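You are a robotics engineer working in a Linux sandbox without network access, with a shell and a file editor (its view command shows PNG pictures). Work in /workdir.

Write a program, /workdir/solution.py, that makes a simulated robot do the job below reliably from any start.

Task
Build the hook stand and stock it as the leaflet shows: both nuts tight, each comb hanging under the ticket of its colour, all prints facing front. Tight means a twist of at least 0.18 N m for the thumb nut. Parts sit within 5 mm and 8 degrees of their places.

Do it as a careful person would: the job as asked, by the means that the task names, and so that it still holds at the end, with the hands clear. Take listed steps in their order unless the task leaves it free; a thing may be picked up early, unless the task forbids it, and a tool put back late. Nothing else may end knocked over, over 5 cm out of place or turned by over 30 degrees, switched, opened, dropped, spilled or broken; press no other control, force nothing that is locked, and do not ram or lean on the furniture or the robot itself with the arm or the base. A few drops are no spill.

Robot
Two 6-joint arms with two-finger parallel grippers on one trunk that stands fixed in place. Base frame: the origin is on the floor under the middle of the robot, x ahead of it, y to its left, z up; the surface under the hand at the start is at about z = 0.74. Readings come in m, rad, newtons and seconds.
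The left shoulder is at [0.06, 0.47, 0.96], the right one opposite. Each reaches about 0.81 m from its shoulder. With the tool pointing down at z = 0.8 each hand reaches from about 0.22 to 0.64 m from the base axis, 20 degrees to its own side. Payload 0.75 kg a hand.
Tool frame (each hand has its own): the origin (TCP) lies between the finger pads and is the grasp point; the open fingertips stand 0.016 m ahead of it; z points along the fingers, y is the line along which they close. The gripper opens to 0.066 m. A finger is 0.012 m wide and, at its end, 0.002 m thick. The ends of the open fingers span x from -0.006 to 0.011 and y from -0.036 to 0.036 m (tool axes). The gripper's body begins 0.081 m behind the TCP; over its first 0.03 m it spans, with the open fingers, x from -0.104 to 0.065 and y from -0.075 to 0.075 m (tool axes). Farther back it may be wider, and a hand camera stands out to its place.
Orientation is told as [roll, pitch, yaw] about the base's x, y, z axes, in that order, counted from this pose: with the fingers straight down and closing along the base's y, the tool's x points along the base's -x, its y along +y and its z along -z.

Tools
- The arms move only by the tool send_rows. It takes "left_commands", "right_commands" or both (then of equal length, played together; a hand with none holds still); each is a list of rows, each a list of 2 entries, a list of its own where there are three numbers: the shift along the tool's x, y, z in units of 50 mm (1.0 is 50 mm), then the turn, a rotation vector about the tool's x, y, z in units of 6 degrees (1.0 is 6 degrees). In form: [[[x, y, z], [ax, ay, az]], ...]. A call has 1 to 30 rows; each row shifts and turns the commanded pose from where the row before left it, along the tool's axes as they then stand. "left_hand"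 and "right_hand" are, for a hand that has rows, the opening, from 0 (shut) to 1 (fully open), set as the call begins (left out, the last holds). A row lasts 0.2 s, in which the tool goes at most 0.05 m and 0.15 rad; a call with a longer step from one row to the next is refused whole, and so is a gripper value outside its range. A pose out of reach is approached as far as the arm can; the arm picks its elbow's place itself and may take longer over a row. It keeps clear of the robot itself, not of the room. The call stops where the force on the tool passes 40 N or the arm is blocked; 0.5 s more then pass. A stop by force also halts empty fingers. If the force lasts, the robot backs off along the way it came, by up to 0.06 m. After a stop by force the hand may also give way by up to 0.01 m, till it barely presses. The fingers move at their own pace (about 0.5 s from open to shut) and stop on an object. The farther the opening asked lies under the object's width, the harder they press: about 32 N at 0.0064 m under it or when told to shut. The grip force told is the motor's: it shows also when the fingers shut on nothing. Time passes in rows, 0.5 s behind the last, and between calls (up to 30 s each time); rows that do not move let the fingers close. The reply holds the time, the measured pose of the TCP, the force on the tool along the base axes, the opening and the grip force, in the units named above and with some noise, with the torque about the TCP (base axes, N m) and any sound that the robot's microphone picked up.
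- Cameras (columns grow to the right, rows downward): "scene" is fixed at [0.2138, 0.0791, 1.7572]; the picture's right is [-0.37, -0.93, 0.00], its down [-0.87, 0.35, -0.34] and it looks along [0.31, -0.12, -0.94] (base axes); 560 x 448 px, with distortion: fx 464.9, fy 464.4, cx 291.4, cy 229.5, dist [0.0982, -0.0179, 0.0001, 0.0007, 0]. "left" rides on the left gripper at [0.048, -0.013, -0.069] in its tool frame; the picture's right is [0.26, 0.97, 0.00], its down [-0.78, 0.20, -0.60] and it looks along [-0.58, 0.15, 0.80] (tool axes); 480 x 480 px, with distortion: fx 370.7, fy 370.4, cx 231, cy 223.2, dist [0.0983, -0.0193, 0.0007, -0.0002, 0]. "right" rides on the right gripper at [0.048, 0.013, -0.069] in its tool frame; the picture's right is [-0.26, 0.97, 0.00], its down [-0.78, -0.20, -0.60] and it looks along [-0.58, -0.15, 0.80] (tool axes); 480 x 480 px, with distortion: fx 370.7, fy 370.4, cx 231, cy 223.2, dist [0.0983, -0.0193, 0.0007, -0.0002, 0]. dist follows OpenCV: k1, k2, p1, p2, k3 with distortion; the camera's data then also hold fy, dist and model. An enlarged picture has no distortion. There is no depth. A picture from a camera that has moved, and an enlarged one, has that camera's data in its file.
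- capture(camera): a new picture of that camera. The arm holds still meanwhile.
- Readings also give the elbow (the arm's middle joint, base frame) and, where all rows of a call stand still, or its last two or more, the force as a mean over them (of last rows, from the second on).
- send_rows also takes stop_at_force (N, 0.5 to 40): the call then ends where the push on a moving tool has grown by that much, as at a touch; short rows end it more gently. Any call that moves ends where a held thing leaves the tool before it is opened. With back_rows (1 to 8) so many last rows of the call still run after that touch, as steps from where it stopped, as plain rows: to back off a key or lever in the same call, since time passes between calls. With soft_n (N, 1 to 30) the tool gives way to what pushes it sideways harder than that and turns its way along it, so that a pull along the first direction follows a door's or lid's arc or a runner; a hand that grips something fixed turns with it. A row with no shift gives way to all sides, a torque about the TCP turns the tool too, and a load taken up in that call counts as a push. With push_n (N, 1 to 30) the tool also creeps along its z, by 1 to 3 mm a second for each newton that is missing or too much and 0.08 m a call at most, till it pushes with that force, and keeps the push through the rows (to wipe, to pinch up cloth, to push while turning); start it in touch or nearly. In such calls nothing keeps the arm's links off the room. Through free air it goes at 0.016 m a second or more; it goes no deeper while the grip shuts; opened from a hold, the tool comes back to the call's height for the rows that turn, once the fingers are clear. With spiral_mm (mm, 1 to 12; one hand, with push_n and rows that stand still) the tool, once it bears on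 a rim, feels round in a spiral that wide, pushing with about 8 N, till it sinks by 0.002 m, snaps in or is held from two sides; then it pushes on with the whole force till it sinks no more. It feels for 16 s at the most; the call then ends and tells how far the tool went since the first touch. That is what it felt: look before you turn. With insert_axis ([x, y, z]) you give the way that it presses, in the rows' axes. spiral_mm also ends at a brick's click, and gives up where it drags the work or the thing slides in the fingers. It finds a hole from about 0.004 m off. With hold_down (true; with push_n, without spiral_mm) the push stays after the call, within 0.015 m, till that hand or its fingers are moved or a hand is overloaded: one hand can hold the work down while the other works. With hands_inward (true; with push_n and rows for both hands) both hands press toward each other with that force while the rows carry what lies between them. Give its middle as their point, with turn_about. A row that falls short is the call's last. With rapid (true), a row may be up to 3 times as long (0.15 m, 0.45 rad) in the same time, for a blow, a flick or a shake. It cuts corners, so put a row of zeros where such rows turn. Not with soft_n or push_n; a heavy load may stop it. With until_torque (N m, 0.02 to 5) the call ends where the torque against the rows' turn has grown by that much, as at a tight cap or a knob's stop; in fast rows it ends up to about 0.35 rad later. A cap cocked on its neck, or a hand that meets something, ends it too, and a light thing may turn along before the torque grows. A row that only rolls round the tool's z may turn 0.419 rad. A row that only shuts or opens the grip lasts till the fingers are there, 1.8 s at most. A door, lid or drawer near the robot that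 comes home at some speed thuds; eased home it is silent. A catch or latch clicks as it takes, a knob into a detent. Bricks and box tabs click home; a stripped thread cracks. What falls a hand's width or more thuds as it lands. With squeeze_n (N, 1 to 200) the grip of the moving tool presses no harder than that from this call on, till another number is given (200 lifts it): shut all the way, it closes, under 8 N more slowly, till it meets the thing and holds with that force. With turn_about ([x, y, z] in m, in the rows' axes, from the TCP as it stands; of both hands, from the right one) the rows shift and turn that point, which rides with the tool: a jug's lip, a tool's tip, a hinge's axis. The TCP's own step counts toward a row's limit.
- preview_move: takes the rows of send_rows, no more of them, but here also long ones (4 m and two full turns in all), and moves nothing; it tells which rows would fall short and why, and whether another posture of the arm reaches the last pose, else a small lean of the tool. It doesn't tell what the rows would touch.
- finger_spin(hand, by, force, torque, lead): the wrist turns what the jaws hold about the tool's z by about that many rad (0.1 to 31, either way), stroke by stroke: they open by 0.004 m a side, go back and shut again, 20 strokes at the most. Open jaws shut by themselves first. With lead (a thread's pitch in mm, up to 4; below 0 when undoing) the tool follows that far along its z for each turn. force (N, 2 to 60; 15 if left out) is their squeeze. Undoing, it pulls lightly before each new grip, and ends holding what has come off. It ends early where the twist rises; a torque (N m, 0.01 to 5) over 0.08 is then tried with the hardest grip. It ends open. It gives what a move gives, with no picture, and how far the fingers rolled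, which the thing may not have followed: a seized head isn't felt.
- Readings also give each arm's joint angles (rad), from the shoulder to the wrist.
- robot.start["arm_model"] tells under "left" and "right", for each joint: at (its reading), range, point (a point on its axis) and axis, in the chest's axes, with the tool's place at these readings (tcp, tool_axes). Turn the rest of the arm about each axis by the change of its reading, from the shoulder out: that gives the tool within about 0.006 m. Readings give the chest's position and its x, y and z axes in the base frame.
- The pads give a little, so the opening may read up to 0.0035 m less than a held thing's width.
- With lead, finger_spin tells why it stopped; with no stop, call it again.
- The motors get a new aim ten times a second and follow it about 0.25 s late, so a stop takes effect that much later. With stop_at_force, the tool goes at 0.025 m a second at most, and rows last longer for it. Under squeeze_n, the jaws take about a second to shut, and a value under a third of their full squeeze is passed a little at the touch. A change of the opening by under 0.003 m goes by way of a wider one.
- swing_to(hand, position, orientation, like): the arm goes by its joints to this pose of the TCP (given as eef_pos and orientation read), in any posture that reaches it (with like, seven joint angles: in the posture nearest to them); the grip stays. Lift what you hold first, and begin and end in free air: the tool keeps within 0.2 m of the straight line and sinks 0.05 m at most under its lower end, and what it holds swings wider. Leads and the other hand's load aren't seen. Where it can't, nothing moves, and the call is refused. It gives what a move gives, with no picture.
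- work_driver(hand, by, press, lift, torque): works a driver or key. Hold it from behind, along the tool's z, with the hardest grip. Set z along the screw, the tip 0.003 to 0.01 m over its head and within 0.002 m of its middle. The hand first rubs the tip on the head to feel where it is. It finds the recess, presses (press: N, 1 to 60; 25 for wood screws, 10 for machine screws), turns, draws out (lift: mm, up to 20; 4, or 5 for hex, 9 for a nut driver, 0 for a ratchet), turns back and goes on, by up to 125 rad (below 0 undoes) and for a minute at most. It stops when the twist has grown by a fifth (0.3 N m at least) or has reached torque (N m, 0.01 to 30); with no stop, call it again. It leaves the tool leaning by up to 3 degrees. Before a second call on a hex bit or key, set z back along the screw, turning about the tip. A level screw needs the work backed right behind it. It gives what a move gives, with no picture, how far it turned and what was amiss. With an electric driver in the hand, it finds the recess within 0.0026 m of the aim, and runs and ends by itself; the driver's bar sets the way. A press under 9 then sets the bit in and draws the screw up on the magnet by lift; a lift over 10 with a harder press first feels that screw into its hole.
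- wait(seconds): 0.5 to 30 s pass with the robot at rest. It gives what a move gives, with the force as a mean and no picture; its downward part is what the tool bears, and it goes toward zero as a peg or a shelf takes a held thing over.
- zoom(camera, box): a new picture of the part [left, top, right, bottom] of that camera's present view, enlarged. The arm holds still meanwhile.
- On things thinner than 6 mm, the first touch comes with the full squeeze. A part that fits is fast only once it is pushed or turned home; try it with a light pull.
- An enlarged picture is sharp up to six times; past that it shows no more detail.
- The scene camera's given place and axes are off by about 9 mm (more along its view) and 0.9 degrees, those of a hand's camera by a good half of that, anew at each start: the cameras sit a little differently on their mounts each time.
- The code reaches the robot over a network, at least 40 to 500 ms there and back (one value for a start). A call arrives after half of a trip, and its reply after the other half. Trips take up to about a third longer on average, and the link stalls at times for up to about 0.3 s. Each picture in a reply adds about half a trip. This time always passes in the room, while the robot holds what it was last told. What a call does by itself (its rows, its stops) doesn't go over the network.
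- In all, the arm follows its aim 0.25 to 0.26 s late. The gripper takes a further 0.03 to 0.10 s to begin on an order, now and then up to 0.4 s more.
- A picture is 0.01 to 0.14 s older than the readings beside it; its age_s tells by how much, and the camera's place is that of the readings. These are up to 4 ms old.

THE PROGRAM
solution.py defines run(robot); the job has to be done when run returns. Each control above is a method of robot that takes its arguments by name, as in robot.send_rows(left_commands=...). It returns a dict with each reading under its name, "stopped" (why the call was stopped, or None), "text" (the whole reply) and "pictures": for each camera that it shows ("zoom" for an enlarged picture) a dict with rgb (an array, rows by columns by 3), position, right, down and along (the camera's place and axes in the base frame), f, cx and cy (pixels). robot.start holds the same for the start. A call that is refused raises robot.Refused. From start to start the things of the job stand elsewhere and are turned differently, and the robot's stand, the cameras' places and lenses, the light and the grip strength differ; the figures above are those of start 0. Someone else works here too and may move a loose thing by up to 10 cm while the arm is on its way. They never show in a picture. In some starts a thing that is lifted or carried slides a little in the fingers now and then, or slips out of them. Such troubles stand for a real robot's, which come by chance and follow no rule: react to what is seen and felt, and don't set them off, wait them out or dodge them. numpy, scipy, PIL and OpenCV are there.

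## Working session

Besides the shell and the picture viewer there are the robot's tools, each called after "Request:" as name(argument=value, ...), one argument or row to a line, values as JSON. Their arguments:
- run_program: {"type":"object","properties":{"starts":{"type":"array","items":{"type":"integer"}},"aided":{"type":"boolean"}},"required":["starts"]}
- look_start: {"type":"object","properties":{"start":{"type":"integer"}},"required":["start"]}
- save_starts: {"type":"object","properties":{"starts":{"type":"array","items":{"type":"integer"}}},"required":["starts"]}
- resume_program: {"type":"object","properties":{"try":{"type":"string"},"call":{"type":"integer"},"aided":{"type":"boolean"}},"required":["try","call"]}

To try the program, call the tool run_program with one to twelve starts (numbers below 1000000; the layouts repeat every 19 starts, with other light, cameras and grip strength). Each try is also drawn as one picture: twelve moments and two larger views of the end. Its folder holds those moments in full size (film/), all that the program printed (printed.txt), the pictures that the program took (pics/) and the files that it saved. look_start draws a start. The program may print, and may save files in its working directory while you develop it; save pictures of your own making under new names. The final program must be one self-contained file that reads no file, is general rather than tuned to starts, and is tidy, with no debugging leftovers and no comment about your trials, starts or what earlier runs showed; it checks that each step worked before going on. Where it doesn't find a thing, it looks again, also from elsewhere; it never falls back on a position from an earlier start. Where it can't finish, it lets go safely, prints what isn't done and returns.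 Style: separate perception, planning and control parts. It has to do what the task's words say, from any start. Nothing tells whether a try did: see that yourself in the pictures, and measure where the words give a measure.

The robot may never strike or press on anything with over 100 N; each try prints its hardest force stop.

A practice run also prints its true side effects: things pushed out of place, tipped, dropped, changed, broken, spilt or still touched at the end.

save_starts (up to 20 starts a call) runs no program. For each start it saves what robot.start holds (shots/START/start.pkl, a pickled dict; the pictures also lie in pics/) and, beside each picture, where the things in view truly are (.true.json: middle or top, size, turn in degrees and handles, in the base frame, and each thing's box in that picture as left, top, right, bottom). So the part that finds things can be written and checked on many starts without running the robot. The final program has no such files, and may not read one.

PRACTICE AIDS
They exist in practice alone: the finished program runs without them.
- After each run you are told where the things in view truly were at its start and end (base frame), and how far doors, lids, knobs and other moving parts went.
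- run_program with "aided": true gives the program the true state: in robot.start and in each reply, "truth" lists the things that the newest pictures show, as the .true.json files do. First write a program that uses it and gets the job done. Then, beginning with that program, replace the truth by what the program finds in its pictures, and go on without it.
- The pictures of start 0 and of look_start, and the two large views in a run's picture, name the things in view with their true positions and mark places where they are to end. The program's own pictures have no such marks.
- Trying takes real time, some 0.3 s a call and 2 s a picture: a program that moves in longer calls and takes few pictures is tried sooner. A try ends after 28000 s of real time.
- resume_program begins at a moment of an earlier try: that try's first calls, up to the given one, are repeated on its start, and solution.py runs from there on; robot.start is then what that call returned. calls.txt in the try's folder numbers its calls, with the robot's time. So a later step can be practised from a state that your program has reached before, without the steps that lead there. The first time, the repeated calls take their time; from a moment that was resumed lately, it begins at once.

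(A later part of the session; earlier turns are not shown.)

```bash
cd /workdir; wc -l src/*.py; cat batch.sh mk.sh build.sh; cat dev/hooks.py; cat src/f_arm.py
```

```text
   266 src/a_geometry.py
   380 src/b_parts.py
   464 src/c_vision.py
   261 src/d_eyes.py
   518 src/e_plan.py
   289 src/f_arm.py
   327 src/g_skills.py
   207 src/h_job.py
  2712 total
#!/bin/bash
# batch.sh MINUTES [STATE] [UNTIL] [ROW] [MOST]
cd /workdir
echo "def patch(job): DEV.update(most=${5:-6}, row=${4:-3}, stop=$(( $(date +%s) + $1 * 60 )))" > /tmp/p1.py
./mk.sh ${2:--} ${3:-none} /tmp/p1.py
#!/bin/bash
# mk.sh STATE(run:call or -) UNTIL [exp file]
cd /workdir
if [ "$1" = "-" ]; then S=None; else S="'/workdir/runs/${1%:*}/state$(printf %04d ${1#*:}).pkl'"; fi
printf "\nSTATE, UNTIL = $S, '$2'\ndef patch(job): pass\n" > /tmp/cfg.py
./build.sh /tmp/cfg.py exp/go.py $3
#!/bin/bash
cd /workdir
if [ -z "$1" ]; then cat src/*.py > solution.py; else cat src/*.py dev/hooks.py "$@" > solution.py; fi
python3 -c "import ast;ast.parse(open('solution.py').read())"


# ---------------------------------------------------------------- development only
import pickle, time, io, os, traceback
np.set_printoptions(precision=1, suppress=True, linewidth=220)
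U = np.array([1e3, 1e3, 1e3, 57.3, 57.3, 57.3])
DEV = dict(calls=0, looks=0, truth={}, t=0.0, t0=time.time(), job=None, save=True)


class _P(pickle.Pickler):
    def persistent_id(self, o):
        if isinstance(o, type) and globals().get(o.__name__) is o and o.__module__ == Frame.__module__: return ("class", o.__name__)
        if isinstance(o, Shape):
            for k, v in SHAPES.items():
                if v is o: return ("shape", k)
        if isinstance(o, Spy): return ("robot", 0)
        if o is DEV["job"].mishaps: return ("dict", 1)
        if isinstance(o, np.ndarray) and o.ndim == 3 and o.shape[0] > 300 and o.shape[1] > 300 and o.dtype == np.float32:
            return ("image", DEV.setdefault("images", {}).get(id(o)))
        if o is DEV["job"].planner.grasp_sets: return ("dict", 0)


def dump(name, what):
    with open(name, "wb") as f: _P(f).dump(what)


def undump(name, robot=None):
    class _U(pickle.Unpickler):
        def persistent_load(self, p):
            k, v = p
            if k == "image" and name.startswith("/tmp/dry"): return None
            if k == "image":
                import glob
                files = sorted((f for f in glob.glob(os.path.dirname(name) + "/pics/*.png") if "/000_" not in f), key=lambda f: int(os.path.basename(f).split("_")[0]))
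                first = min(int(m.split("_")[0]) for m in [os.path.basename(f) for f in files]) if files else 0
                calls = open(os.path.dirname(name) + "/calls.txt").read().splitlines() if os.path.exists(os.path.dirname(name) + "/calls.txt") else []
                import re
                log = open(os.path.dirname(name) + "/log.txt").read(); c0 = int(re.match(r"\[(\d+)", log).group(1))
                if c0 > 10 and any(l.split()[0] == str(c0) and l.split()[-1] in ("zoom", "capture") for l in calls): files = files[1:]
                f = v and int(v.split("_")[0]) < len(files) and files[int(v.split("_")[0])]
                if not f or not os.path.exists(f): return None
                return cv2.GaussianBlur(cv2.imread(f)[..., ::-1].astype(np.float32), (0, 0), 0.8)
            return {"class": lambda: globals()[v], "shape": lambda: SHAPES[v], "robot": lambda: robot, "dict": dict}[k]()
    return _U(open(name, "rb")).load()


class Spy:
    Refused = None
    def __init__(self, robot):
        self.robot, self.start, self.Refused = robot, robot.start, robot.Refused
        self.note(robot.start)
    def note(self, r):
        DEV["t"] = r.get("time_s", DEV["t"])
        if r.get("truth"):
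            DEV["truth"] = r["truth"]; things = r["truth"]["things"] if isinstance(r["truth"], dict) else r["truth"]
            old = DEV.setdefault("old", [])
            for t in things:
                if "centre" not in t: continue
                same = [o for o in old if o["name"] == t["name"]]
                d = [np.linalg.norm(np.subtract(o["centre"], t["centre"])) for o in same]
                if d and min(d) < 0.0016: continue
                if d and min(d) < 0.02: old.remove(same[int(np.argmin(d))])
                if DEV["calls"] > DEV.get("first", 0): say("  truth", t["name"], np.array(t["centre"]) * 1e3, t.get("yaw"), t.get("tilt"), f"moved {min(d) * 1e3:.0f}" if d else "")
                old.append(t)
    def __getattr__(self, name):
        def call(**kw):
            r = getattr(self.robot, name)(**kw)
            DEV["calls"] += 1; self.note(r)
            if r.get("pictures"):
                DEV["pics"] = DEV.get("pics", -1) + 1
                DEV["last_pic"] = f"{DEV['pics']:03d}_{next(iter(r['pictures']))}.png"
            if r.get("stopped") and "torque grew" not in r["stopped"]: say("STOPPED", name, r["stopped"])
            for line in r["text"].splitlines():
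                if "sound" in line.lower() or "heard" in line.lower() or "microphone" in line.lower(): say("SOUND", line)
            if name in ("finger_spin",) or "push_n" in kw: say(name, {k: v for k, v in kw.items() if "commands" not in k}, "|".join(l for l in r["text"].splitlines() if not l.startswith(("left_", "right_", "chest", "time_s"))))
            return r
        return call


def say(*a):
    print(f"[{DEV['calls']} {DEV['t']:.0f}s {time.time() - DEV['t0']:.0f}r]", *a, flush=True)


def wrap_(cls, name):
    def deco(f):
        old = getattr(cls, name)
        setattr(cls, name, lambda self, *a, **k: f(old, self, *a, **k))
    return deco


def brief(T): return np.r_[T[:3, 3] * 1e3, yaw_of(T) / DEG, tilt_of(T) / DEG]


@wrap_(Eyes, "take")
def _(old, self, arm, reply):
    v = old(self, arm, reply); v.name = DEV.get("last_pic"); DEV.setdefault("images", {})[id(v.image)] = v.name
    return v


@wrap_(Eyes, "measure")
def _(old, self, views, focus=(), scale=1.0):
    DEV["looks"] += 1; n = DEV["looks"]; t = time.process_time()
    if DEV["save"]: dump(f"look{n:03d}.pkl", (DEV["job"], views, focus, scale))
    frames = [a.hand for a in self.arms] + [p for p in dict.fromkeys([*focus, self.world.base]) if p.parent]
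    before = [f.local for f in frames]
    fit = old(self, views, focus, scale); DEV["fit"] = fit
    moves = [f"{f.name} {twist_between(b, f.local) * U}" for f, b in zip(frames, before) if np.abs(b - f.local).max() > 2e-4]
    say(f" look{n} x{scale}", " ".join(f"{getattr(v, 'name', '')[:-4]}:{fit.support(view=v):.2f}/{fit.count(view=v)}" for v in views),
        "|", " ".join(f"{p.name}:{fit.seen[p]:.2f}/{fit.count(p)}" for p in focus), "|", "; ".join(moves), f"{time.process_time() - t:.1f}s")
    return fit


@wrap_(Eyes, "search")
def _(old, self, views, part):
    t = time.process_time(); DEV["looks"] += 1
    if DEV["save"]: dump(f"look{DEV['looks']:03d}.pkl", (DEV["job"], views, part, None))
    r = old(self, views, part); say(f" search{DEV['looks']}", part.name, round(r, 2), r and brief(part.world), f"{time.process_time() - t:.1f}s"); return r


@wrap_(Hands, "carry")
def _(old, self, m):
    H, P = m.part.world @ m.grasp, m.place.pose() @ m.grasp
    say("CARRY", m.part.name, m.arm.side, f"cost {m.cost:.2f} width {m.width * 1e3:.0f} open {np.array(m.openings) * 1e3} from", brief(m.part.world), "to", brief(m.place.pose()),
        "depth", round(m.place.depth * 1e3), "z", H[:3, 2] * 10, P[:3, 2] * 10, "xz", H[2, 0].round(1), f"strain {m.arm.strain(H):.2f} {m.arm.strain(P):.2f}")
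    old(self, m)
    say(" done; misfit", np.array(m.place.misfit(m.part)) * [1e3, 57.3], m.part.seated)


@wrap_(Arm, "step_to")
def _(old, self, T, point=PINCH, *a):
    old(self, T, point, *a); p = self.held; place = DEV.get("place")
    extra = f"s {place.progress(p) * 1e3:.1f} off {Hands.offsets(p, place).ravel() * 1e3}" if p and place and p.kind != "base" else ""
    say("   step err", (apply(self.hand.world, point) - apply(T, point)) * 1e3, f"{gap_between(T, self.hand.world)[1] / DEG:.1f}d", "lag", self.lag * 1e3, "F", np.array(self.reply[self.side + "_ft_force"]), extra)


@wrap_(Arm, "roll")
def _(old, self, goal, *a, **k):
    j = self.joints[5]; r = old(self, goal, *a, **k); say(f"  roll {j:.2f} -> {self.joints[5]:.2f} of {goal:.2f}", k, r, self.reply[self.side + "_wrist_torque"][2]); return r


@wrap_(Arm, "set_width")
def _(old, self, w, **k):
    old(self, w, **k); say(f"  width {w * 1e3:.1f} -> {self.width * 1e3:.1f} force {self.reply[self.side + '_gripper_force']}")


for _n in ("insert", "set_down"):
    @wrap_(Hands, _n)
    def _(old, self, arm, part, place):
        DEV["place"] = place; return old(self, arm, part, place)


@wrap_(Hands, "watch")
def _(old, self, arm, part, place, *a):
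    old(self, arm, part, place, *a)
    say(f"  watch: s {place.progress(part) * 1e3:.1f} off", self.offsets(part, place).ravel() * 1e3, f"turn {place.misfit(part)[1] / DEG:.1f}", "spread", DEV["fit"].spread(part, place.parent, part.tips[0]) * U * 10)


for _n in ("path", "lookout", "route"):
    @wrap_(Planner, _n)
    def _(old, self, *a, _n=_n, **k):
        t = time.process_time(); r = old(self, *a, **k); t = time.process_time() - t
        if _n == "path": say("  path", a[0].side, r and len(r), a[3], f"{t:.1f}s")
        if _n == "lookout": say("  lookout", r is not None and (r @ a[0].camera.local)[:3, 3] * 1e3 - a[2].pose()[:3, 3] * 1e3, f"{t:.1f}s")
        if _n == "route": say(" route", a[0].name, r and round(r.cost, 2), f"{t:.1f}s")
        return r


def checkpoint(tag=""):
    dump(f"state{DEV['calls']:04d}.pkl", DEV["job"]); say("CHECKPOINT", DEV["calls"], tag)


def begin(robot, state=None):
    spy = Spy(robot)
    if state:
        DEV["job"] = job = undump(state, spy); DEV["calls"] = DEV["first"] = int(state[-8:-4])
        if not hasattr(job, "surveyed"):
            job.__dict__.update(move=None, doubted=set(), in_a_row=0, surveyed=True, uncalibrated=[], inspected=False)
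            job.planner.failed = []
            for a in job.arms: a.dock = a.opening = None
            for p in job.world.parts: p.seated = bool(p.place and p.place.depth and p.parent is not job.world.table)
        job.mishaps = Trouble, robot.Refused
    else:
        DEV["job"] = job = Job(spy)
    return job


@wrap_(Job, "note")
def _(old, self, m):
    say("TROUBLE", repr(m), [f"{f.name}:{f.lineno}" for f in traceback.extract_tb(m.__traceback__) if f.name not in ("_", "<lambda>")][-4:])
    DEV["troubles"] = DEV.get("troubles", 0) + 1
    old(self, m)
    if DEV["troubles"] > DEV.get("most", 99) or self.in_a_row >= DEV.get("row", 99): raise Halt()


class Halt(Exception): pass


@wrap_(Eyes, "absent")
def _(old, self, views, part):
    r = old(self, views, part)
    if r: say("  absent", part.name)
    return r


_steer = steer
def steer(aims):
    r = _steer(aims)
    say("   steer", *[f"{a.side[0]} off {twist_between(a.hand.world, T)[[0, 1, 2, 5]] * U[[0, 1, 2, 5]]} F {np.array(a.reply[a.side + '_ft_force'])} w {a.width * 1e3:.0f}" for a, T in aims.items()])
    return r


@wrap_(Hands, "slide")
def _(old, self, moves, way):
    say("SLIDE", brief(way[0]), "to", brief(way[-1]), [(m.arm.side, np.round(apply(m.grasp, PINCH) * 1e3).tolist(), m.grasp[:3, 2].round(1).tolist()) for m in moves])
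    old(self, moves, way); say(" slid to", brief(self.world.base.world))


_print = print
def print(*a, **k):
    with open("log.txt", "a") as f: _print(*a, file=f)
    if not str(a[0]).startswith(("[", "Mishap")) or any(w in str(a[1:2]) for w in LOUD): _print(*a, **k)
LOUD = ("SOUND", "TROUBLE")


# ======================================================================================
# Control: the arms
# ======================================================================================

class Links:
    """Kinematics of an arm with waist, shoulder, elbow and a wrist whose three axes meet."""

    def __init__(self, model, chest):
        self.used = [i for i, (low, high) in enumerate(model["range"]) if high > low]
        points, axes, angles = (np.array(model[key])[self.used] for key in ("point", "axis", "at"))
        self.signs = np.where([True, False, False, True, False, True], np.sign(axes[0, 2]), 1.0)
        self.limits = np.array(model["range"])[self.used]
        self.shoulder = points[1] + chest
        upper = points[2] - points[1]
        self.upper, self.fore = np.linalg.norm(upper), np.linalg.norm(points[4] - points[2])
        self.hand = np.linalg.norm(model["tcp"] - points[4])
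        self.crook = np.arctan2(upper @ about_z(angles[0] * self.signs[0])[:, 0], upper[2]) - angles[1]

    def chain(self, joints):
        """Poses of the upper arm, the forearm and the tool."""
        waist = about_z(joints[0])
        upper, fore = waist @ about_y(joints[1] + self.crook), waist @ about_y(joints[1] + joints[2])
        tool = fore @ about_z(joints[3]) @ about_y(joints[4]) @ about_z(joints[5])
        elbow = self.shoulder + upper[:, 2] * self.upper
        tcp = elbow + fore[:, 2] * self.fore + tool[:, 2] * self.hand
        return pose(self.shoulder, upper), pose(elbow, fore), pose(tcp, tool)

    def tool(self, joints):
        return self.chain(joints)[2]

    def jacobian(self, joints):
        upper, fore, tool = self.chain(joints)
        axes = np.array([UP, upper[:3, 1], fore[:3, 1], fore[:3, 2], fore[:3, :3] @ about_z(joints[3])[:, 1], tool[:3, 2]])
        levers = [tool[:3, 3] - self.shoulder] * 2 + [tool[:3, 3] - fore[:3, 3]] + [tool[:3, 2] * self.hand] * 3
        return np.hstack([cross(axes, np.array(levers)), axes]).T

    def joints_for(self, T):
        """The postures with the elbow up and the wrist bent down; the arm is straight if a pose is too far."""
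        x, y, z = np.moveaxis(T[..., :3, 3] - T[..., :3, 2] * self.hand - self.shoulder, -1, 0)
        cosine = (x * x + y * y + z * z - self.upper ** 2 - self.fore ** 2) / (2 * self.upper * self.fore)
        waist, bend = np.arctan2(y, x), np.arccos(np.clip(cosine, -1, 1))
        lean = (np.arctan2(np.hypot(x, y), z)
                - np.arctan2(self.fore * np.sin(bend), self.upper + self.fore * np.cos(bend)))
        cw, sw, cp, sp = (f(angle)[..., None] for angle in (waist, lean + bend) for f in (np.cos, np.sin))
        outward, sideways = cw * T[..., 0, :3] + sw * T[..., 1, :3], cw * T[..., 1, :3] - sw * T[..., 0, :3]
        across, along = cp * outward - sp * T[..., 2, :3], sp * outward + cp * T[..., 2, :3]
        return np.stack([waist, lean - self.crook, bend + self.crook, np.arctan2(sideways[..., 2], across[..., 2]),
                         np.arccos(np.clip(along[..., 2], -1, 1)), np.arctan2(along[..., 1], -along[..., 0])], -1)

    def strain(self, joints):
        """0 for an easy posture, 1 where the arm is as stretched or a joint as far turned as may be used."""
        margins = np.minimum(joints - self.limits[:, 0], self.limits[:, 1] - joints).min(-1)
        return np.max([(1.0 - joints[..., 2] + self.crook) / 0.6, (0.6 - joints[..., 4]) / 0.35,
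                       (0.4 - margins) / 0.3, (np.abs(joints[..., 3]) - 1.3) / 0.8, 0 * margins], 0)


class Calibration:
    """Where the tool truly is for a reading: joint offsets, sag and the arm's place, learnt from pictures."""
    NOISE = doubt(0.8, 0.15).sizes

    def __init__(self, links):
        self.links = links
        self.values = np.zeros(19)
        root = doubt((12, 12, 3), (0.3, 0.3, 0.7)).sizes
        self.covariance = np.diag(np.concatenate([[0.025] * 6, [0.02] * 4, root, [0.4 * DEG] * 3]) ** 2)
        self.last, self.rest = np.full(6, 9.0), np.zeros(6)

    def loads(self, joints):
        """What the offsets and the weight of the outer arm add to each joint, for each of their values."""
        drop = self.links.jacobian(joints)[2]
        return np.hstack([np.eye(6), np.diag(-drop / [1, 0.5, 0.3, 0.2, 0.2, 1])[:, 1:5]])

    def offsets(self, joints):
        nearness = np.exp(-np.sum((joints - self.last) ** 2) / 0.3)
        return self.loads(joints) @ self.values[:10] + self.rest * nearness

    def mounts(self):
        shoulder = pose(self.links.shoulder)
        return twisted(shoulder, self.values[10:16]) @ inv(shoulder), pose(rotation=rot(self.values[16:]))

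    def chain(self, joints):
        (root, tip), (upper, fore, tool) = self.mounts(), self.links.chain(joints + self.offsets(joints))
        return root @ upper, root @ fore, root @ tool @ tip

    def tool(self, joints):
        return self.chain(joints)[2]

    def true_joints(self, T):
        root, tip = self.mounts()
        return self.links.joints_for(inv(root) @ T @ inv(tip))

    def joints_for(self, T):
        """What the joints read when the tool is truly at this pose."""
        joints = true = self.true_joints(T)
        for _ in range(2):
            joints = true - self.offsets(joints)
        return joints

    def effects(self, joints):
        T, root = self.tool(joints), np.eye(6)
        root[:3, 3:] = cross(np.eye(3), T[:3, 3] - self.links.shoulder).T
        return np.hstack([self.links.jacobian(joints) @ self.loads(joints), root, np.eye(6)[:, 3:] @ T[:3, :3]])

    def uncertainty(self, joints):
        """The doubt of the tool's place at a posture."""
        effects = np.kron(np.eye(2), self.tool(joints)[:3, :3].T) @ self.effects(joints)
        return Doubt(np.sqrt(np.diag(effects @ self.covariance @ effects.T) + 2 * self.NOISE ** 2), np.eye(4))

    def learn(self, joints, seen, trusted):
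        """Takes in the tool's place as seen; only a well seen place in a new posture teaches the whole model."""
        self.rest = np.zeros(6)
        if trusted and np.abs(joints - self.last).max() > 0.08:
            effects = self.effects(joints)
            gain = self.covariance @ effects.T @ np.linalg.inv(
                effects @ self.covariance @ effects.T + np.diag(self.NOISE ** 2))
            self.values += gain @ twist_between(self.tool(joints), seen)
            self.covariance -= gain @ effects @ self.covariance
        self.last = joints.copy()
        self.rest = wrap(self.true_joints(seen) - joints - self.offsets(joints))


class Arm:
    """One arm with its gripper and camera. Its frames tell where they truly are.

    The joints stop short of their command by their friction. So the command carries a lead in the direction in
    which each joint last turned, and the lag that was left after the last move. While its fingers are at a part,
    opening is how far they may open there; dock is the place that a held part is going into or out of.
    """
    SLACK = np.array([2.0, 15, 4, 2, 2, 2]) * 1e-3
    FULL_WIDTH = 0.066
    STILL = [[0.0, 0.0, 0.0], [0.0, 0.0, 0.0]]
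    misses = []

    def __init__(self, robot, side):
        self.robot, self.side, self.sign = robot, side, 1 if side == "left" else -1
        self.links = Links(robot.start["arm_model"][side], np.array(robot.start["chest position"]))
        self.calibration = Calibration(self.links)
        self.hand = Frame(f"{side} hand", np.eye(4), None, SHAPES[f"{side} hand"])
        self.fingers = [Frame(name, np.eye(4), self.hand, SHAPES[name]) for name in ("first finger", "second finger")]
        self.limbs = [Frame(name, np.eye(4), None, SHAPES[name]) for name in ("upper arm", "forearm")]
        self.joints = self.width = self.reply = self.held = self.dock = self.opening = None
        self.read(robot.start)
        self.command, self.lead, self.lag = self.joints.copy(), np.zeros(6), np.zeros(6)
        self.told_mount = inv(self.links.tool(self.joints)) @ camera_pose(robot.start["pictures"][side])
        self.camera = Frame(f"{side} camera", self.told_mount, self.hand)

    @property
    def body(self):
        return self.limbs + [self.hand] + self.fingers

    def strain(self, T):
        return self.links.strain(self.calibration.true_joints(T))

    def read(self, reply):
        """Takes the joint angles from a reply, made finer by the tool's pose that it tells."""
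        roll, pitch, yaw = reply[f"{self.side}_orientation"]
        told = pose(reply[f"{self.side}_eef_pos"], about_z(yaw) @ about_y(pitch) @ rot([roll, 0, 0]) @ about_y(np.pi))
        self.width, self.reply = reply[f"{self.side}_width"], reply
        self.match(np.array(reply[f"{self.side}_joint angles"])[self.links.used] * self.links.signs, told, 8.0)

    def read_picture(self, picture):
        """Joints creep while they wait; a picture tells where they have got to."""
        self.match(self.joints, camera_pose(picture) @ inv(self.told_mount), 2.0)

    def match(self, joints, told, weight):
        weights = np.repeat([weight, 1.0], 3)
        jacobian = self.links.jacobian(joints) * weights[:, None]
        error = twist_between(self.links.tool(joints), told) * weights
        self.joints = joints + np.linalg.solve(jacobian.T @ jacobian + 0.003 * weight * np.eye(6), jacobian.T @ error)
        self.place_frames()

    def place_frames(self):
        self.limbs[0].local, self.limbs[1].local, self.hand.local = self.calibration.chain(self.joints)
        for finger, sign in zip(self.fingers, (1, -1)):
            finger.local = pose((0, sign * self.width / 2, 0))

    def rows_to(self, aim, pace=1.0):
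        """Rows that take the motors' command straight to these joint angles."""
        poses = [self.links.tool(joints) for joints in np.linspace(self.command, aim, 9)]
        shift, turn = np.max([gap_between(a, b) for a, b in zip(poses, poses[1:])], 0) * 8
        count = int(max(shift / 0.044, turn / 0.135) / pace) + 1
        poses = [self.links.tool(joints) for joints in np.linspace(self.command, aim, count + 1)]
        self.command = np.array(aim)
        steps = [inv(a) @ b for a, b in zip(poses, poses[1:])]
        return [[(step[:3, 3] / 0.05).tolist(), (rotvec(step[:3, :3]) / (6 * DEG)).tolist()] for step in steps]

    def send(self, rows, width=None, **options):
        if width is not None:
            options[f"{self.side}_hand"] = float(np.clip(width / self.FULL_WIDTH, 0, 1))
        for first in range(0, len(rows), 30):
            self.read(self.robot.send_rows(**{f"{self.side}_commands": rows[first:first + 30]}, **options))
            if self.reply["stopped"]:
                self.forget_command()
                raise Trouble(f"the {self.side} arm was stopped: {self.reply['stopped']}")
        self.lag = self.command - self.joints - self.lead

    def forget_command(self):
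        self.command, self.lead, self.lag = self.joints.copy(), np.zeros(6), np.zeros(6)

    def set_width(self, width, **options):
        lag = self.lag
        self.send([self.STILL], width, **options)
        self.lag = lag

    def shut(self, squeeze=200):
        self.set_width(0.0, squeeze_n=squeeze)

    def roll(self, goal, step=0.41, **options):
        """Turns the last joint alone to this angle; tells whether a rise in the torque ended that early."""
        angle = goal - self.command[5]
        count = int(abs(angle) / step) + 1
        rows = [[[0.0, 0.0, 0.0], [0.0, 0.0, angle / count / (6 * DEG)]]] * count
        self.command[5] = goal
        try:
            self.send(rows, **options)
        except Trouble:
            if "torque" not in self.reply["stopped"]:
                raise
        return bool(self.reply["stopped"])

    def lead_for(self, change):
        """Joints that turn back must first take up the slack of their friction; gives what that adds."""
        before, self.lead = self.lead, np.where(np.abs(change) > 5e-4, np.sign(change) * self.SLACK, self.lead)
        return self.lead - before

    def rows_along(self, path, pace):
        rows, last, lag = [], self.joints, self.lag
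        for joints in path:
            if np.abs(self.lead_for(joints - last)).max() > 0.01 and np.abs(joints - last).max() > 0.01:
                rows += self.rows_to(last + lag + self.lead)
            lag = lag * np.exp(-np.sum((joints - last) ** 2))
            rows += self.rows_to(joints + lag + self.lead, pace)
            last = joints
        return rows

    def follow(self, path, pace=1.0, width=None):
        """Goes through these postures."""
        rows = self.rows_along(path, pace)
        self.send(rows + [self.STILL] * (len(rows) > 4), width)

    def line(self, *poses):
        """Postures along straight lines from the hand's place through these poses."""
        path, last = [], self.hand.world
        for T in poses:
            twist = twist_between(last, T)
            count = int(max(np.linalg.norm(twist[:3]) / 0.02, np.linalg.norm(twist[3:]) / 0.1)) + 1
            path += [self.calibration.joints_for(twisted(last, twist * k / count)) for k in range(1, count + 1)]
            last = T
        path = np.array(path)
        if self.links.strain(path).max() > 1.5 or np.abs(np.diff([self.joints, *path], axis=0)).max() > 0.8:
            raise Trouble(f"the {self.side} arm cannot go straight there")
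        return path

    def step_to(self, T, point=PINCH, lean=0.5 * DEG):
        """A short move that puts a point of the hand right and leaves a slight lean as it is."""
        now = self.hand.world
        turn = twist_between(now, T)[3:]
        rotation = rot(turn * (np.linalg.norm(turn) > lean)) @ now[:3, :3]
        lag = self.lag
        self.follow(self.line(pose(apply(T, point) - rotation @ point, rotation)), 0.5)
        miss = np.linalg.norm(apply(self.hand.world, point) - apply(T, point))
        self.misses = self.misses + [lag] if miss > 5 * MM else []
        if len(self.misses) > 1 or miss > 12 * MM:
            self.ease(self.misses[0])
            raise Trouble(f"something is in the way of the {self.side} hand")

    def ease(self, lag):
        """Takes back the push that has built up since the command had this lag."""
        self.send(self.rows_to(self.joints + self.lead + lag))
        self.misses = []


def steer(aims):
    """Sends each arm's command toward its pose in one call; what the arms fall short by is left as a pull."""
    rows = {}
    for arm, T in aims.items():
        joints = arm.calibration.joints_for(T)
        arm.lead_for(joints - (arm.command - arm.lead - arm.lag))
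        rows[arm] = arm.rows_to(joints + arm.lead + arm.lag, 0.15)
    count = max(map(len, rows.values()))
    reply = arm.robot.send_rows(**{f"{arm.side}_commands": own + [arm.STILL] * (count - len(own))
                                   for arm, own in rows.items()})
    for arm in aims:
        arm.read(reply)
        if reply["stopped"]:
            arm.forget_command()
    return not reply["stopped"]
```

```bash
cd /workdir; cat src/g_skills.py src/h_job.py
```

```text
# ======================================================================================
# Control: taking parts and putting them in
# ======================================================================================

class Hands:
    """Carries out the planner's moves, looking before and after each touch."""
    STROKE, TWIST = 2.7, 0.28

    def __init__(self, world, arms, eyes, planner):
        self.world, self.arms, self.eyes, self.planner = world, arms, eyes, planner

    def go(self, arm, goal, width=None, first=True):
        """Takes an arm to a posture. The other arm makes way if it has to; a tight way is the last resort."""
        planner, widest, other = self.planner, max(arm.width, width or 0), self.planner.other(arm)
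        idle = first and not other.held and not other.opening and not self.parked(other)
        crowded = idle and planner.posture(arm, goal, widest).clearance(Blocks.of(other.body), 30 * MM) < 25 * MM
        path = None if crowded else planner.path(arm, goal, widest, 20 * MM)
        if path is None and idle:
            self.go(other, planner.parking(other), first=False)
            path = planner.path(arm, goal, widest, 20 * MM)
        path = path or planner.path(arm, goal, widest, 8 * MM) or planner.path(arm, goal, widest, 0.0)
        if path is None:
            raise Trouble(f"there is no free way for the {arm.side} arm")
        for joints in path:
            arm.follow([joints], 0.7 if arm.held else 1.0, width)

    def travel(self, arm, T, width=None):
        self.go(arm, arm.calibration.joints_for(T), width)

    def parked(self, arm):
        return np.abs(arm.joints - self.planner.parking(arm)).max() < 0.1

    def park(self, *arms):
        for arm in arms or self.arms:
            if not self.parked(arm):
                self.go(arm, self.planner.parking(arm))

    def approach(self, arm, part, grasp, opening):
        """Brings the open fingers round a part."""
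        planned = part.world
        self.travel(arm, planned @ grasp @ back(STANDOFF), max(LOOK_WIDTH, opening))
        for distances in ((STANDOFF, 24 * MM, 14 * MM), (8 * MM, 3 * MM, 0.0)):
            views = [self.eyes.capture(arm)]
            if not part.place.depth:
                views += self.eyes.zooms(None, [apply(part.world @ grasp, PINCH)], 0.2)
            if not self.eyes.sight(views, part):
                if distances[0] == STANDOFF:
                    raise Missing(part)
                continue
            shift, turn = gap_between(planned @ grasp, part.world @ grasp)
            if shift > 10 * MM or turn > 12 * DEG:
                raise Moved(f"the {part.name} lies otherwise than thought")
            arm.opening = opening
            for distance in distances:
                if distance == STANDOFF:
                    arm.follow(arm.line(part.world @ grasp @ back(STANDOFF - 8 * MM)), 0.5, opening)
                else:
                    arm.step_to(part.world @ grasp @ back(distance))
        for _ in range(2):
            if np.linalg.norm(apply(arm.hand.world, PINCH) - apply(part.world @ grasp, PINCH)) > 1.8 * MM:
                arm.step_to(part.world @ grasp)

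    def grip(self, move):
        arm, part = move.arm, move.part
        self.approach(arm, part, move.grasp, move.openings[0])
        arm.shut()
        if not self.has_hold(move) or arm.width > move.width + 3.5 * MM:
            raise Trouble(f"the fingers did not close on the {part.name} as they should")

    @staticmethod
    def has_hold(move):
        return move.arm.width > max(move.width - 5 * MM, 0.6 * MM)

    def slide(self, moves, way):
        """Draws the base through these poses; the hands aim ahead of it by as much as it takes to move it."""
        base = self.world.base
        for move in moves:
            self.grip(move)
        holds = {move.arm: inv(base.world) @ move.arm.hand.world for move in moves}
        ahead, limit = np.zeros(6), doubt((35, 35, 0), (0, 0, 10)).sizes
        for T in [*way[1:], *[way[-1]] * 4]:
            free = steer({arm: twisted(T, ahead) @ hold for arm, hold in holds.items()})
            self.world.lay(base, self.held_base(holds))
            error = twist_between(base.world, T)
            if not free or np.linalg.norm(error[:3]) > 35 * MM or self.near(base.world, way[-1], 0.4):
                break
            ahead = np.clip(ahead + 0.6 * error, -limit, limit)
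        steer({arm: arm.hand.world for arm in holds})
        for move in moves:
            self.withdraw(move.arm)

    @staticmethod
    def near(T, goal, scale=1.0):
        shift, turn = gap_between(T, goal)
        return shift < 12 * MM * scale and turn < 3 * DEG * scale

    @staticmethod
    def held_base(holds):
        """The level pose of the base that agrees best with the hands that hold it."""
        own = np.array([hold[:3, 3] + side * Y for hold in holds.values() for side in (-0.01, 0.01)])
        seen = np.array([apply(arm.hand.world @ inv(hold), points)
                         for (arm, hold), points in zip(holds.items(), own.reshape(-1, 2, 3))]).reshape(-1, 3)
        own, seen = (points[:, :2] @ [1, 1j] for points in (own, seen))
        turn = np.angle(np.vdot(own - own.mean(), seen - seen.mean()))
        origin = seen.mean() - own.mean() * np.exp(1j * turn)
        return pose((origin.real, origin.imag, TABLE_HEIGHT), about_z(turn))

    def pick(self, move):
        arm, part = move.arm, move.part
        self.grip(move)
        arm.dock = part.place.turned(part.local)
        self.take_hold(arm, part, move.grasp)
        self.undock(arm)

    def undock(self, arm):
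        """Draws a held part out along the way of its place; off a wire it goes in short steps."""
        part, place, hand = arm.held, arm.dock, arm.hand.world
        now = max(place.progress(part), 0)
        if place.play > 1:
            self.glide(arm, part, place, [*np.arange(now + 3.4 * MM, place.depth + 8 * MM, 8 * MM), place.length])
        else:
            lifts = [shifted(hand, place.offset(s) - place.offset(now)) for s in place.marks[place.marks > now]]
            arm.follow(arm.line(*lifts), 0.25)
        arm.dock = arm.opening = None

    @staticmethod
    def take_hold(arm, part, grasp):
        """Notes that a part is held: the pads have centred it and turned it square to themselves."""
        part.attach(arm.hand)
        part.place, part.seated, arm.held = None, False, part
        error = twist_between(pose(PINCH), part.local @ grasp @ pose(PINCH)) * [1, 0, 1, 0, 1, 0]
        part.local = twisted(pose(PINCH), error) @ inv(grasp @ pose(PINCH))

    @staticmethod
    def withdraw(arm):
        opening, arm.opening = arm.opening, None
        arm.set_width(opening)
        arm.follow(arm.line(arm.hand.world @ back(STANDOFF)), 0.35)

    def watch(self, arm, part, place, wide):
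        """Measures a held part against a place with all three cameras."""
        eyes, watcher = self.eyes, self.planner.other(arm)
        tips = (apply(part.world, part.tips) + apply(place.pose(place.depth), part.tips)) / 2
        views = eyes.zooms(None, tips, eyes.FIELD) + eyes.zooms(watcher, tips, eyes.FIELD)
        views += [eyes.capture(watcher)] if wide else []
        views += [eyes.capture(arm)]
        if not eyes.sight(views, part, [place.parent] * (place.parent is not self.world.table)):
            raise Missing(part)

    @staticmethod
    def offsets(part, place):
        """How far each tip of a held part lies beside the way."""
        return apply(part.world, part.tips) - apply(place.pose(place.progress(part)), part.tips)

    def glide(self, arm, part, place, distances):
        """Steps along the way; a small error is only partly taken out, lest the sticky joints hunt."""
        point = apply(part.local, part.tips.mean(0))
        lean = min(0.5 * DEG, 0.5 * MM / (np.ptp(part.tips, axis=0).max() / 2 + 1e-6))
        for distance in distances:
            error = self.offsets(part, place).mean(0)
            aim = shifted(place.pose(distance), 0.3 * error * (np.linalg.norm(error) < 1.5 * MM))
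            arm.step_to(aim @ inv(part.local), point, lean)

    def line_up(self, arm, part, place):
        """Brings a held part to just before the mouth of a place."""
        for attempt in range(4):
            steps = place.depth + np.array([30, 20, 13, 8.5, 5.5, 3.5]) * MM
            self.glide(arm, part, place, steps[steps < place.progress(part) - MM])
            if not attempt:
                self.watch(arm, part, place, False)
            for left in (3, 2, 1, 0):
                error, distance = np.linalg.norm(self.offsets(part, place), axis=1).max(), place.progress(part)
                if error < (0.8 + 0.25 * attempt) * MM * place.play:
                    return
                if left and distance > place.depth + 0.8 * MM:
                    self.glide(arm, part, place, [max(distance - MM, place.depth + 0.3 * MM)])
            self.glide(arm, part, place, [place.depth + 14 * MM])
        raise Trouble(f"the {part.name} could not be lined up")

    def push_home(self, arm, part, place):
        """Goes on along the way till the part is home or stuck, and eases off; gives the distance that is left."""
        stalls, lag = 0, arm.lag
        for _ in range(30):
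            before = place.progress(part)
            inside = place.depth - before
            step = 3 * MM if inside < 5 * MM or stalls else np.clip(before - MM, 3 * MM, 9 * MM)
            if place.play > 1:
                self.glide(arm, part, place, [max(before - step, 1.8 * MM)])
            elif inside < 1.5 * MM:
                self.glide(arm, part, place, [before - step])
            else:
                arm.step_to(shifted(arm.hand.world, place.offset(before - step) - place.offset(before)))
            after = place.progress(part)
            if place.play > 1 and after < 4 * MM and np.linalg.norm(self.offsets(part, place)) < 1.5 * MM:
                return 0.0
            stalls = stalls + 1 if before - after < 0.35 * step else 0
            lag = lag if stalls else arm.lag
            if stalls >= (1 if after < 1.5 * MM else 3) or after < -1.5 * MM:
                break
        if stalls:
            arm.ease(lag)
        return place.progress(part)

    def insert(self, arm, part, place):
        watcher, tried = self.planner.other(arm), None
        enough = place.depth - 2 * MM if part.kind == "nut" else 3 * MM * max(place.play - 0.5, 1)
        for attempt in range(4):
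            if attempt % 2 == 0:
                lookout = self.planner.lookout(watcher, part, place, tried)
                if lookout is not None:
                    self.travel(watcher, lookout, watcher.FULL_WIDTH)
                tried = watcher.hand.world
            self.watch(arm, part, place, True)
            self.line_up(arm, part, place)
            if self.push_home(arm, part, place) < enough:
                return
            self.watch(arm, part, place, False)
            if place.progress(part) < enough:
                return
            self.glide(arm, part, place, np.arange(place.progress(part), place.depth + 14 * MM, 7 * MM)[1:])
        raise Trouble(f"the {part.name} does not go in")

    def set_down(self, arm, part, place):
        views = [self.eyes.capture(arm)] + self.eyes.zooms(None, [part.world[:3, 3]], 3 * part.shape.radius)
        if not self.eyes.sight(views, part):
            raise Missing(part)
        self.glide(arm, part, place, [12 * MM, 6 * MM])
        self.push_home(arm, part, place)

    def start_thread(self, arm, nut, place):
        self.park(self.planner.other(arm))
        arm.roll(self.STROKE, 0.25, until_torque=0.15)
        self.world.put(nut, place, place.pose(place.progress(nut)))
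        arm.held = arm.dock = None

    def regrip(self, move, angle, squeeze):
        """Opens the fingers round a nut, turns the wrist back to an angle and shuts them on the stud's axis."""
        arm, nut = move.arm, move.part
        arm.set_width(arm.opening)
        arm.roll(angle)
        aim = nut.world @ at(yaw=wrap(yaw_of(arm.hand.world @ inv(move.grasp)) - yaw_of(nut.world)) / DEG) @ move.grasp
        for _ in range(2):
            if np.linalg.norm((aim - arm.hand.world)[:3, 3] * [1, 1, 0.6]) > 1.8 * MM:
                arm.step_to(aim, PINCH * UP, 1.5 * DEG)
        arm.shut(squeeze)
        if arm.width < move.width - 6 * MM:
            raise Missing(nut)

    def tighten(self, move):
        """Spins a nut down with light, long strokes of the wrist, and pulls it tight with a slow one."""
        arm, nut = move.arm, move.part
        for _ in range(14):
            self.regrip(move, -self.STROKE, 12)
            seated = arm.roll(self.STROKE, 0.3, until_torque=0.1)
            drop = PITCH * MM * (arm.joints[5] + self.STROKE) / (2 * np.pi)
            nut.world = nut.place.pose(max(nut.place.progress(nut) - drop, MM))
            if seated:
                self.regrip(move, np.clip(arm.joints[5], -2.0, 1.2), 200)
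                if arm.roll(arm.command[5] + 1.1, 0.04, until_torque=self.TWIST):
                    nut.tight = True
                    return
        raise Trouble("the nut does not get tight")

    def release(self, arm):
        """Lets a held part go in the place where it is docked."""
        part, place = arm.held, arm.dock
        if place.depth:
            self.world.put(part, place.rest or place)
        else:
            self.world.lay(part, shifted(place.pose(), self.offsets(part, place).mean(0)))
        arm.held = arm.dock = None

    def check(self, arm, part):
        """Draws back from a part that was let go and looks at how it sits."""
        self.withdraw(arm)
        eyes, points = self.eyes, apply(part.world, np.vstack([part.shape.middle, part.tips]))
        views = eyes.zooms(None, points, eyes.FIELD) + [eyes.capture(arm)]
        views += eyes.zooms(self.planner.other(arm), points, eyes.FIELD) if part.place.depth else []
        if not eyes.sight(views, part):
            raise Missing(part)
        part.seated = part.place.holds(part)

    def deliver(self, move):
        arm, part, place = move.arm, move.part, move.place
        self.travel(arm, place.pose(place.length) @ inv(part.local))
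        arm.dock, arm.opening = place, move.openings[1]
        if not place.depth:
            self.set_down(arm, part, place)
        else:
            self.insert(arm, part, place)
        if part.kind == "nut" and place.depth:
            self.start_thread(arm, part, place)
            self.tighten(move)
        else:
            self.release(arm)
        self.check(arm, part)

    def carry(self, move):
        """Takes a part to a place. A nut that is on its stud already is eased by a stroke and screwed down again."""
        arm, part = move.arm, move.part
        if part.kind == "nut" and part.place.depth:
            self.approach(arm, part, move.grasp, move.openings[0])
            self.regrip(move, self.STROKE, 200)
            arm.roll(-self.STROKE, 0.15)
            self.tighten(move)
            self.check(arm, part)
        else:
            self.pick(move)
            self.deliver(move)

    def disengage(self, move):
        """After a mishap, gets the hands clear of the places; a part that is caught in one is left there."""
        for arm in self.arms:
            part = arm.held
            if part and not self.has_hold(move):
                self.world.lose(part)
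                arm.held = arm.dock = None
                arm.opening = None if arm.opening is None else arm.width
            elif part and arm.dock and arm.dock.progress(part) < max(arm.dock.depth - 3 * MM, 3 * MM):
                self.release(arm)
                self.check(arm, part)
            elif part and arm.dock:
                self.undock(arm)
            if not arm.held and arm.opening:
                self.withdraw(arm)


# ======================================================================================
# The job
# ======================================================================================

class Job:
    """Goes through the leaflet's steps. After a mishap it frees the hands, looks round and carries on from there."""
    MOST_STEPS, MOST_MISHAPS_IN_A_ROW = 110, 9

    def __init__(self, robot):
        self.world, self.arms = World(), [Arm(robot, side) for side in ("left", "right")]
        self.eyes = Eyes(robot, self.world, self.arms)
        self.planner = Planner(self.world, self.arms, self.eyes)
        self.hands = Hands(self.world, self.arms, self.eyes, self.planner)
        self.mishaps = Trouble, robot.Refused
        self.move, self.doubted, self.in_a_row = None, set(), 0
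        self.surveyed, self.uncalibrated, self.inspected = False, list(self.arms), False

    def survey(self):
        world, eyes = self.world, self.eyes
        for arm in self.arms:
            arm.follow([self.planner.parking(arm)], width=arm.FULL_WIDTH)
        views = eyes.find_kit()
        eyes.check_holders(views)
        for part in world.parts:
            if not part.parent and eyes.locate(views, part) < eyes.SURE:
                self.doubted.add(part)
        self.surveyed = True

    def calibrate(self, arm):
        looks = []
        for T in self.planner.inspections(arm):
            self.hands.travel(arm, T, arm.FULL_WIDTH)
            looks.append((self.eyes.capture(arm), arm.joints))
        seen = self.eyes.calibrate(arm, looks)
        self.hands.park(arm)
        if not seen:
            raise Trouble(f"the {arm.side} hand's camera does not see the kit")
        self.uncalibrated.remove(arm)

    def look_round(self):
        """Checks the base, the loose parts and the doubted ones with the hands away, and looks for what is lost."""
        world, eyes = self.world, self.eyes
        self.hands.park()
        views = eyes.overview()
        unseen = [part for part in world.known()
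                  if (part in self.doubted or not part.place.depth) and eyes.absent(views, part)]
        if caught := [part for part in unseen if part.place.depth]:
            unseen = [part for part in unseen if part not in caught] + self.review(caught)
        for part in unseen:
            world.lose(part)
        for part in world.parts:
            if not part.parent and eyes.locate(views, part) < eyes.SURE:
                self.look_closer(part)
                views = eyes.overview()
        self.doubted = set()

    def review(self, parts):
        """Looks with all cameras at how parts sit in their places; gives those that are not seen there."""
        eyes, lookers, views = self.eyes, [], []
        points = [apply(part.world, part.shape.middle) for part in parts]
        for arm in self.arms:
            if (T := self.planner.vantage(arm, parts)) is not None:
                self.hands.travel(arm, T, arm.FULL_WIDTH)
                lookers.append(arm)
        for arm in lookers:
            views += [eyes.capture(arm)] + eyes.zooms(arm, points, 0.2)
        views += eyes.zooms(None, points, 0.2)
        seen = eyes.measure(views, parts[::-1]).seen
        unseen = [part for part in parts if seen[part] < eyes.SEEN and not eyes.sight(views, part)]
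        for part in parts:
            part.seated = part.place.holds(part, 1.25 if part.seated else 1.0)
        self.hands.park()
        return unseen

    def look_closer(self, part):
        """Looks for a part with the hands' cameras: first where it may have been glimpsed, then all over."""
        world, eyes = self.world, self.eyes
        glimpse = part.parent and part.place.turned(part.local)
        for arm, point in self.planner.rounds(glimpse and apply(part.world, part.shape.middle)):
            T = self.planner.overlook(arm, point)
            if T is not None:
                self.hands.travel(arm, T, arm.FULL_WIDTH)
                view = eyes.capture(arm)
                world.lose(part)
                eyes.measure([view])
                if eyes.search([view], part) > eyes.SURE:
                    break
                world.lose(part)
        if glimpse and not part.parent:
            world.put(part, glimpse)
        self.hands.park()

    def move_base(self):
        world, planner, eyes = self.world, self.planner, self.eyes
        move = planner.clearing(planner.base_way())
        if move:
            return self.carry(move)
        moves, way = planner.slide(planner.base_way())
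        self.move = moves[0]
        self.hands.slide(moves, way)
        views = eyes.zooms(None, [world.base.world[:3, 3]], 0.45) + [eyes.capture(move.arm) for move in moves]
        if eyes.measure(views, [world.base], 3.0).seen[world.base] < eyes.SEEN:
            raise Missing(world.base)

    def carry(self, move):
        self.move = move
        self.hands.carry(move)
        self.inspected = False

    def open_places(self):
        """The leaflet's places that are not yet properly filled, in order, each with the parts that may fill it."""
        world = self.world
        for kind in world.STEPS[1:]:
            places = world.targets(kind)[::-1 if kind in ("upright", "ticket") else 1]
            homes = [place and world.home(place, kind) for place in places]
            for i, place in enumerate(places):
                if not homes[i]:
                    sitting = [place and world.sitting(place, kind) for place in places]
                    taken = sitting if kind == "nut" else homes[:i]
                    parts = [part for part in world.of_kind(kind) if part not in taken]
                    parts = [sitting[i]] if sitting[i] else parts
                    yield kind, place, {part: 1.5 * (part in homes) for part in parts
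                                        if part.parent and place and part.colour == place.colour}

    def fill(self, kind, place, parts):
        moves = [move._replace(cost=move.cost + extra) for part, extra in parts.items()
                 if (move := self.planner.route(part, place))]
        if not moves:
            self.doubted.update(parts)
            raise Trouble(f"no {kind} can be brought to its place")
        self.carry(min(moves, key=lambda move: move.cost))

    def inspect(self):
        """Looks the finished stand over; what no longer sits well has to be done again."""
        self.hands.park()
        self.doubted = set(self.review([part for part in self.world.parts if part.kind in self.world.STEPS[4:]]))
        self.inspected = True

    def advance(self):
        """Does the next thing that is to be done; tells whether there was one."""
        world, planner = self.world, self.planner
        self.hands.disengage(self.move)
        if not self.surveyed:
            self.survey()
        elif self.uncalibrated:
            self.calibrate(self.uncalibrated[0])
        elif self.move and self.move.arm.held:
            self.move = planner.unloading(self.move, self.in_a_row < 2)
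            self.hands.deliver(self.move)
        elif self.doubted:
            self.look_round()
        elif not world.base.parent:
            raise Missing(world.base)
        elif not world.load(world.base) and not self.hands.near(world.base.world, planner.base_goal()):
            self.move_base()
            self.in_a_row = 0
        elif opening := next(self.open_places(), None):
            self.fill(*opening)
            self.in_a_row = 0
        elif not self.inspected:
            self.inspect()
        else:
            return False
        return True

    def note(self, mishap):
        print(f"Mishap: {mishap}.")
        self.in_a_row += 1
        if not isinstance(mishap, Moved):
            self.doubted.update([self.world.base, getattr(mishap, "part", self.world.base)])
            if self.move:
                self.doubted.update(link for link in [self.move.part, *self.move.place.parent.chain()]
                                    if link in self.world.parts)
                self.planner.failed.append(self.move)

    def work(self):
        for _ in range(self.MOST_STEPS):
            try:
                if not self.advance():
                    return
            except self.mishaps as mishap:
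                self.note(mishap)
                if self.in_a_row > self.MOST_MISHAPS_IN_A_ROW:
                    return

    def leave(self):
        """Puts down what is still held, takes the hands away and tells what is not done."""
        steps = [lambda: self.hands.disengage(self.move)]
        if self.move and self.move.arm.held:
            steps.append(lambda: self.move.arm.held and self.hands.deliver(self.planner.unloading(self.move, False)))
        for step in steps + [lambda arm=arm: self.hands.park(arm) for arm in self.arms]:
            try:
                step()
            except self.mishaps as mishap:
                print(f"Mishap: {mishap}.")
        missing = [kind for kind, _, _ in self.open_places()]
        print("Not in place: " + ", ".join(missing) + "." if missing else "The stand is built and stocked.")


def run(robot):
    job = Job(robot)
    try:
        job.work()
    finally:
        job.leave()
```

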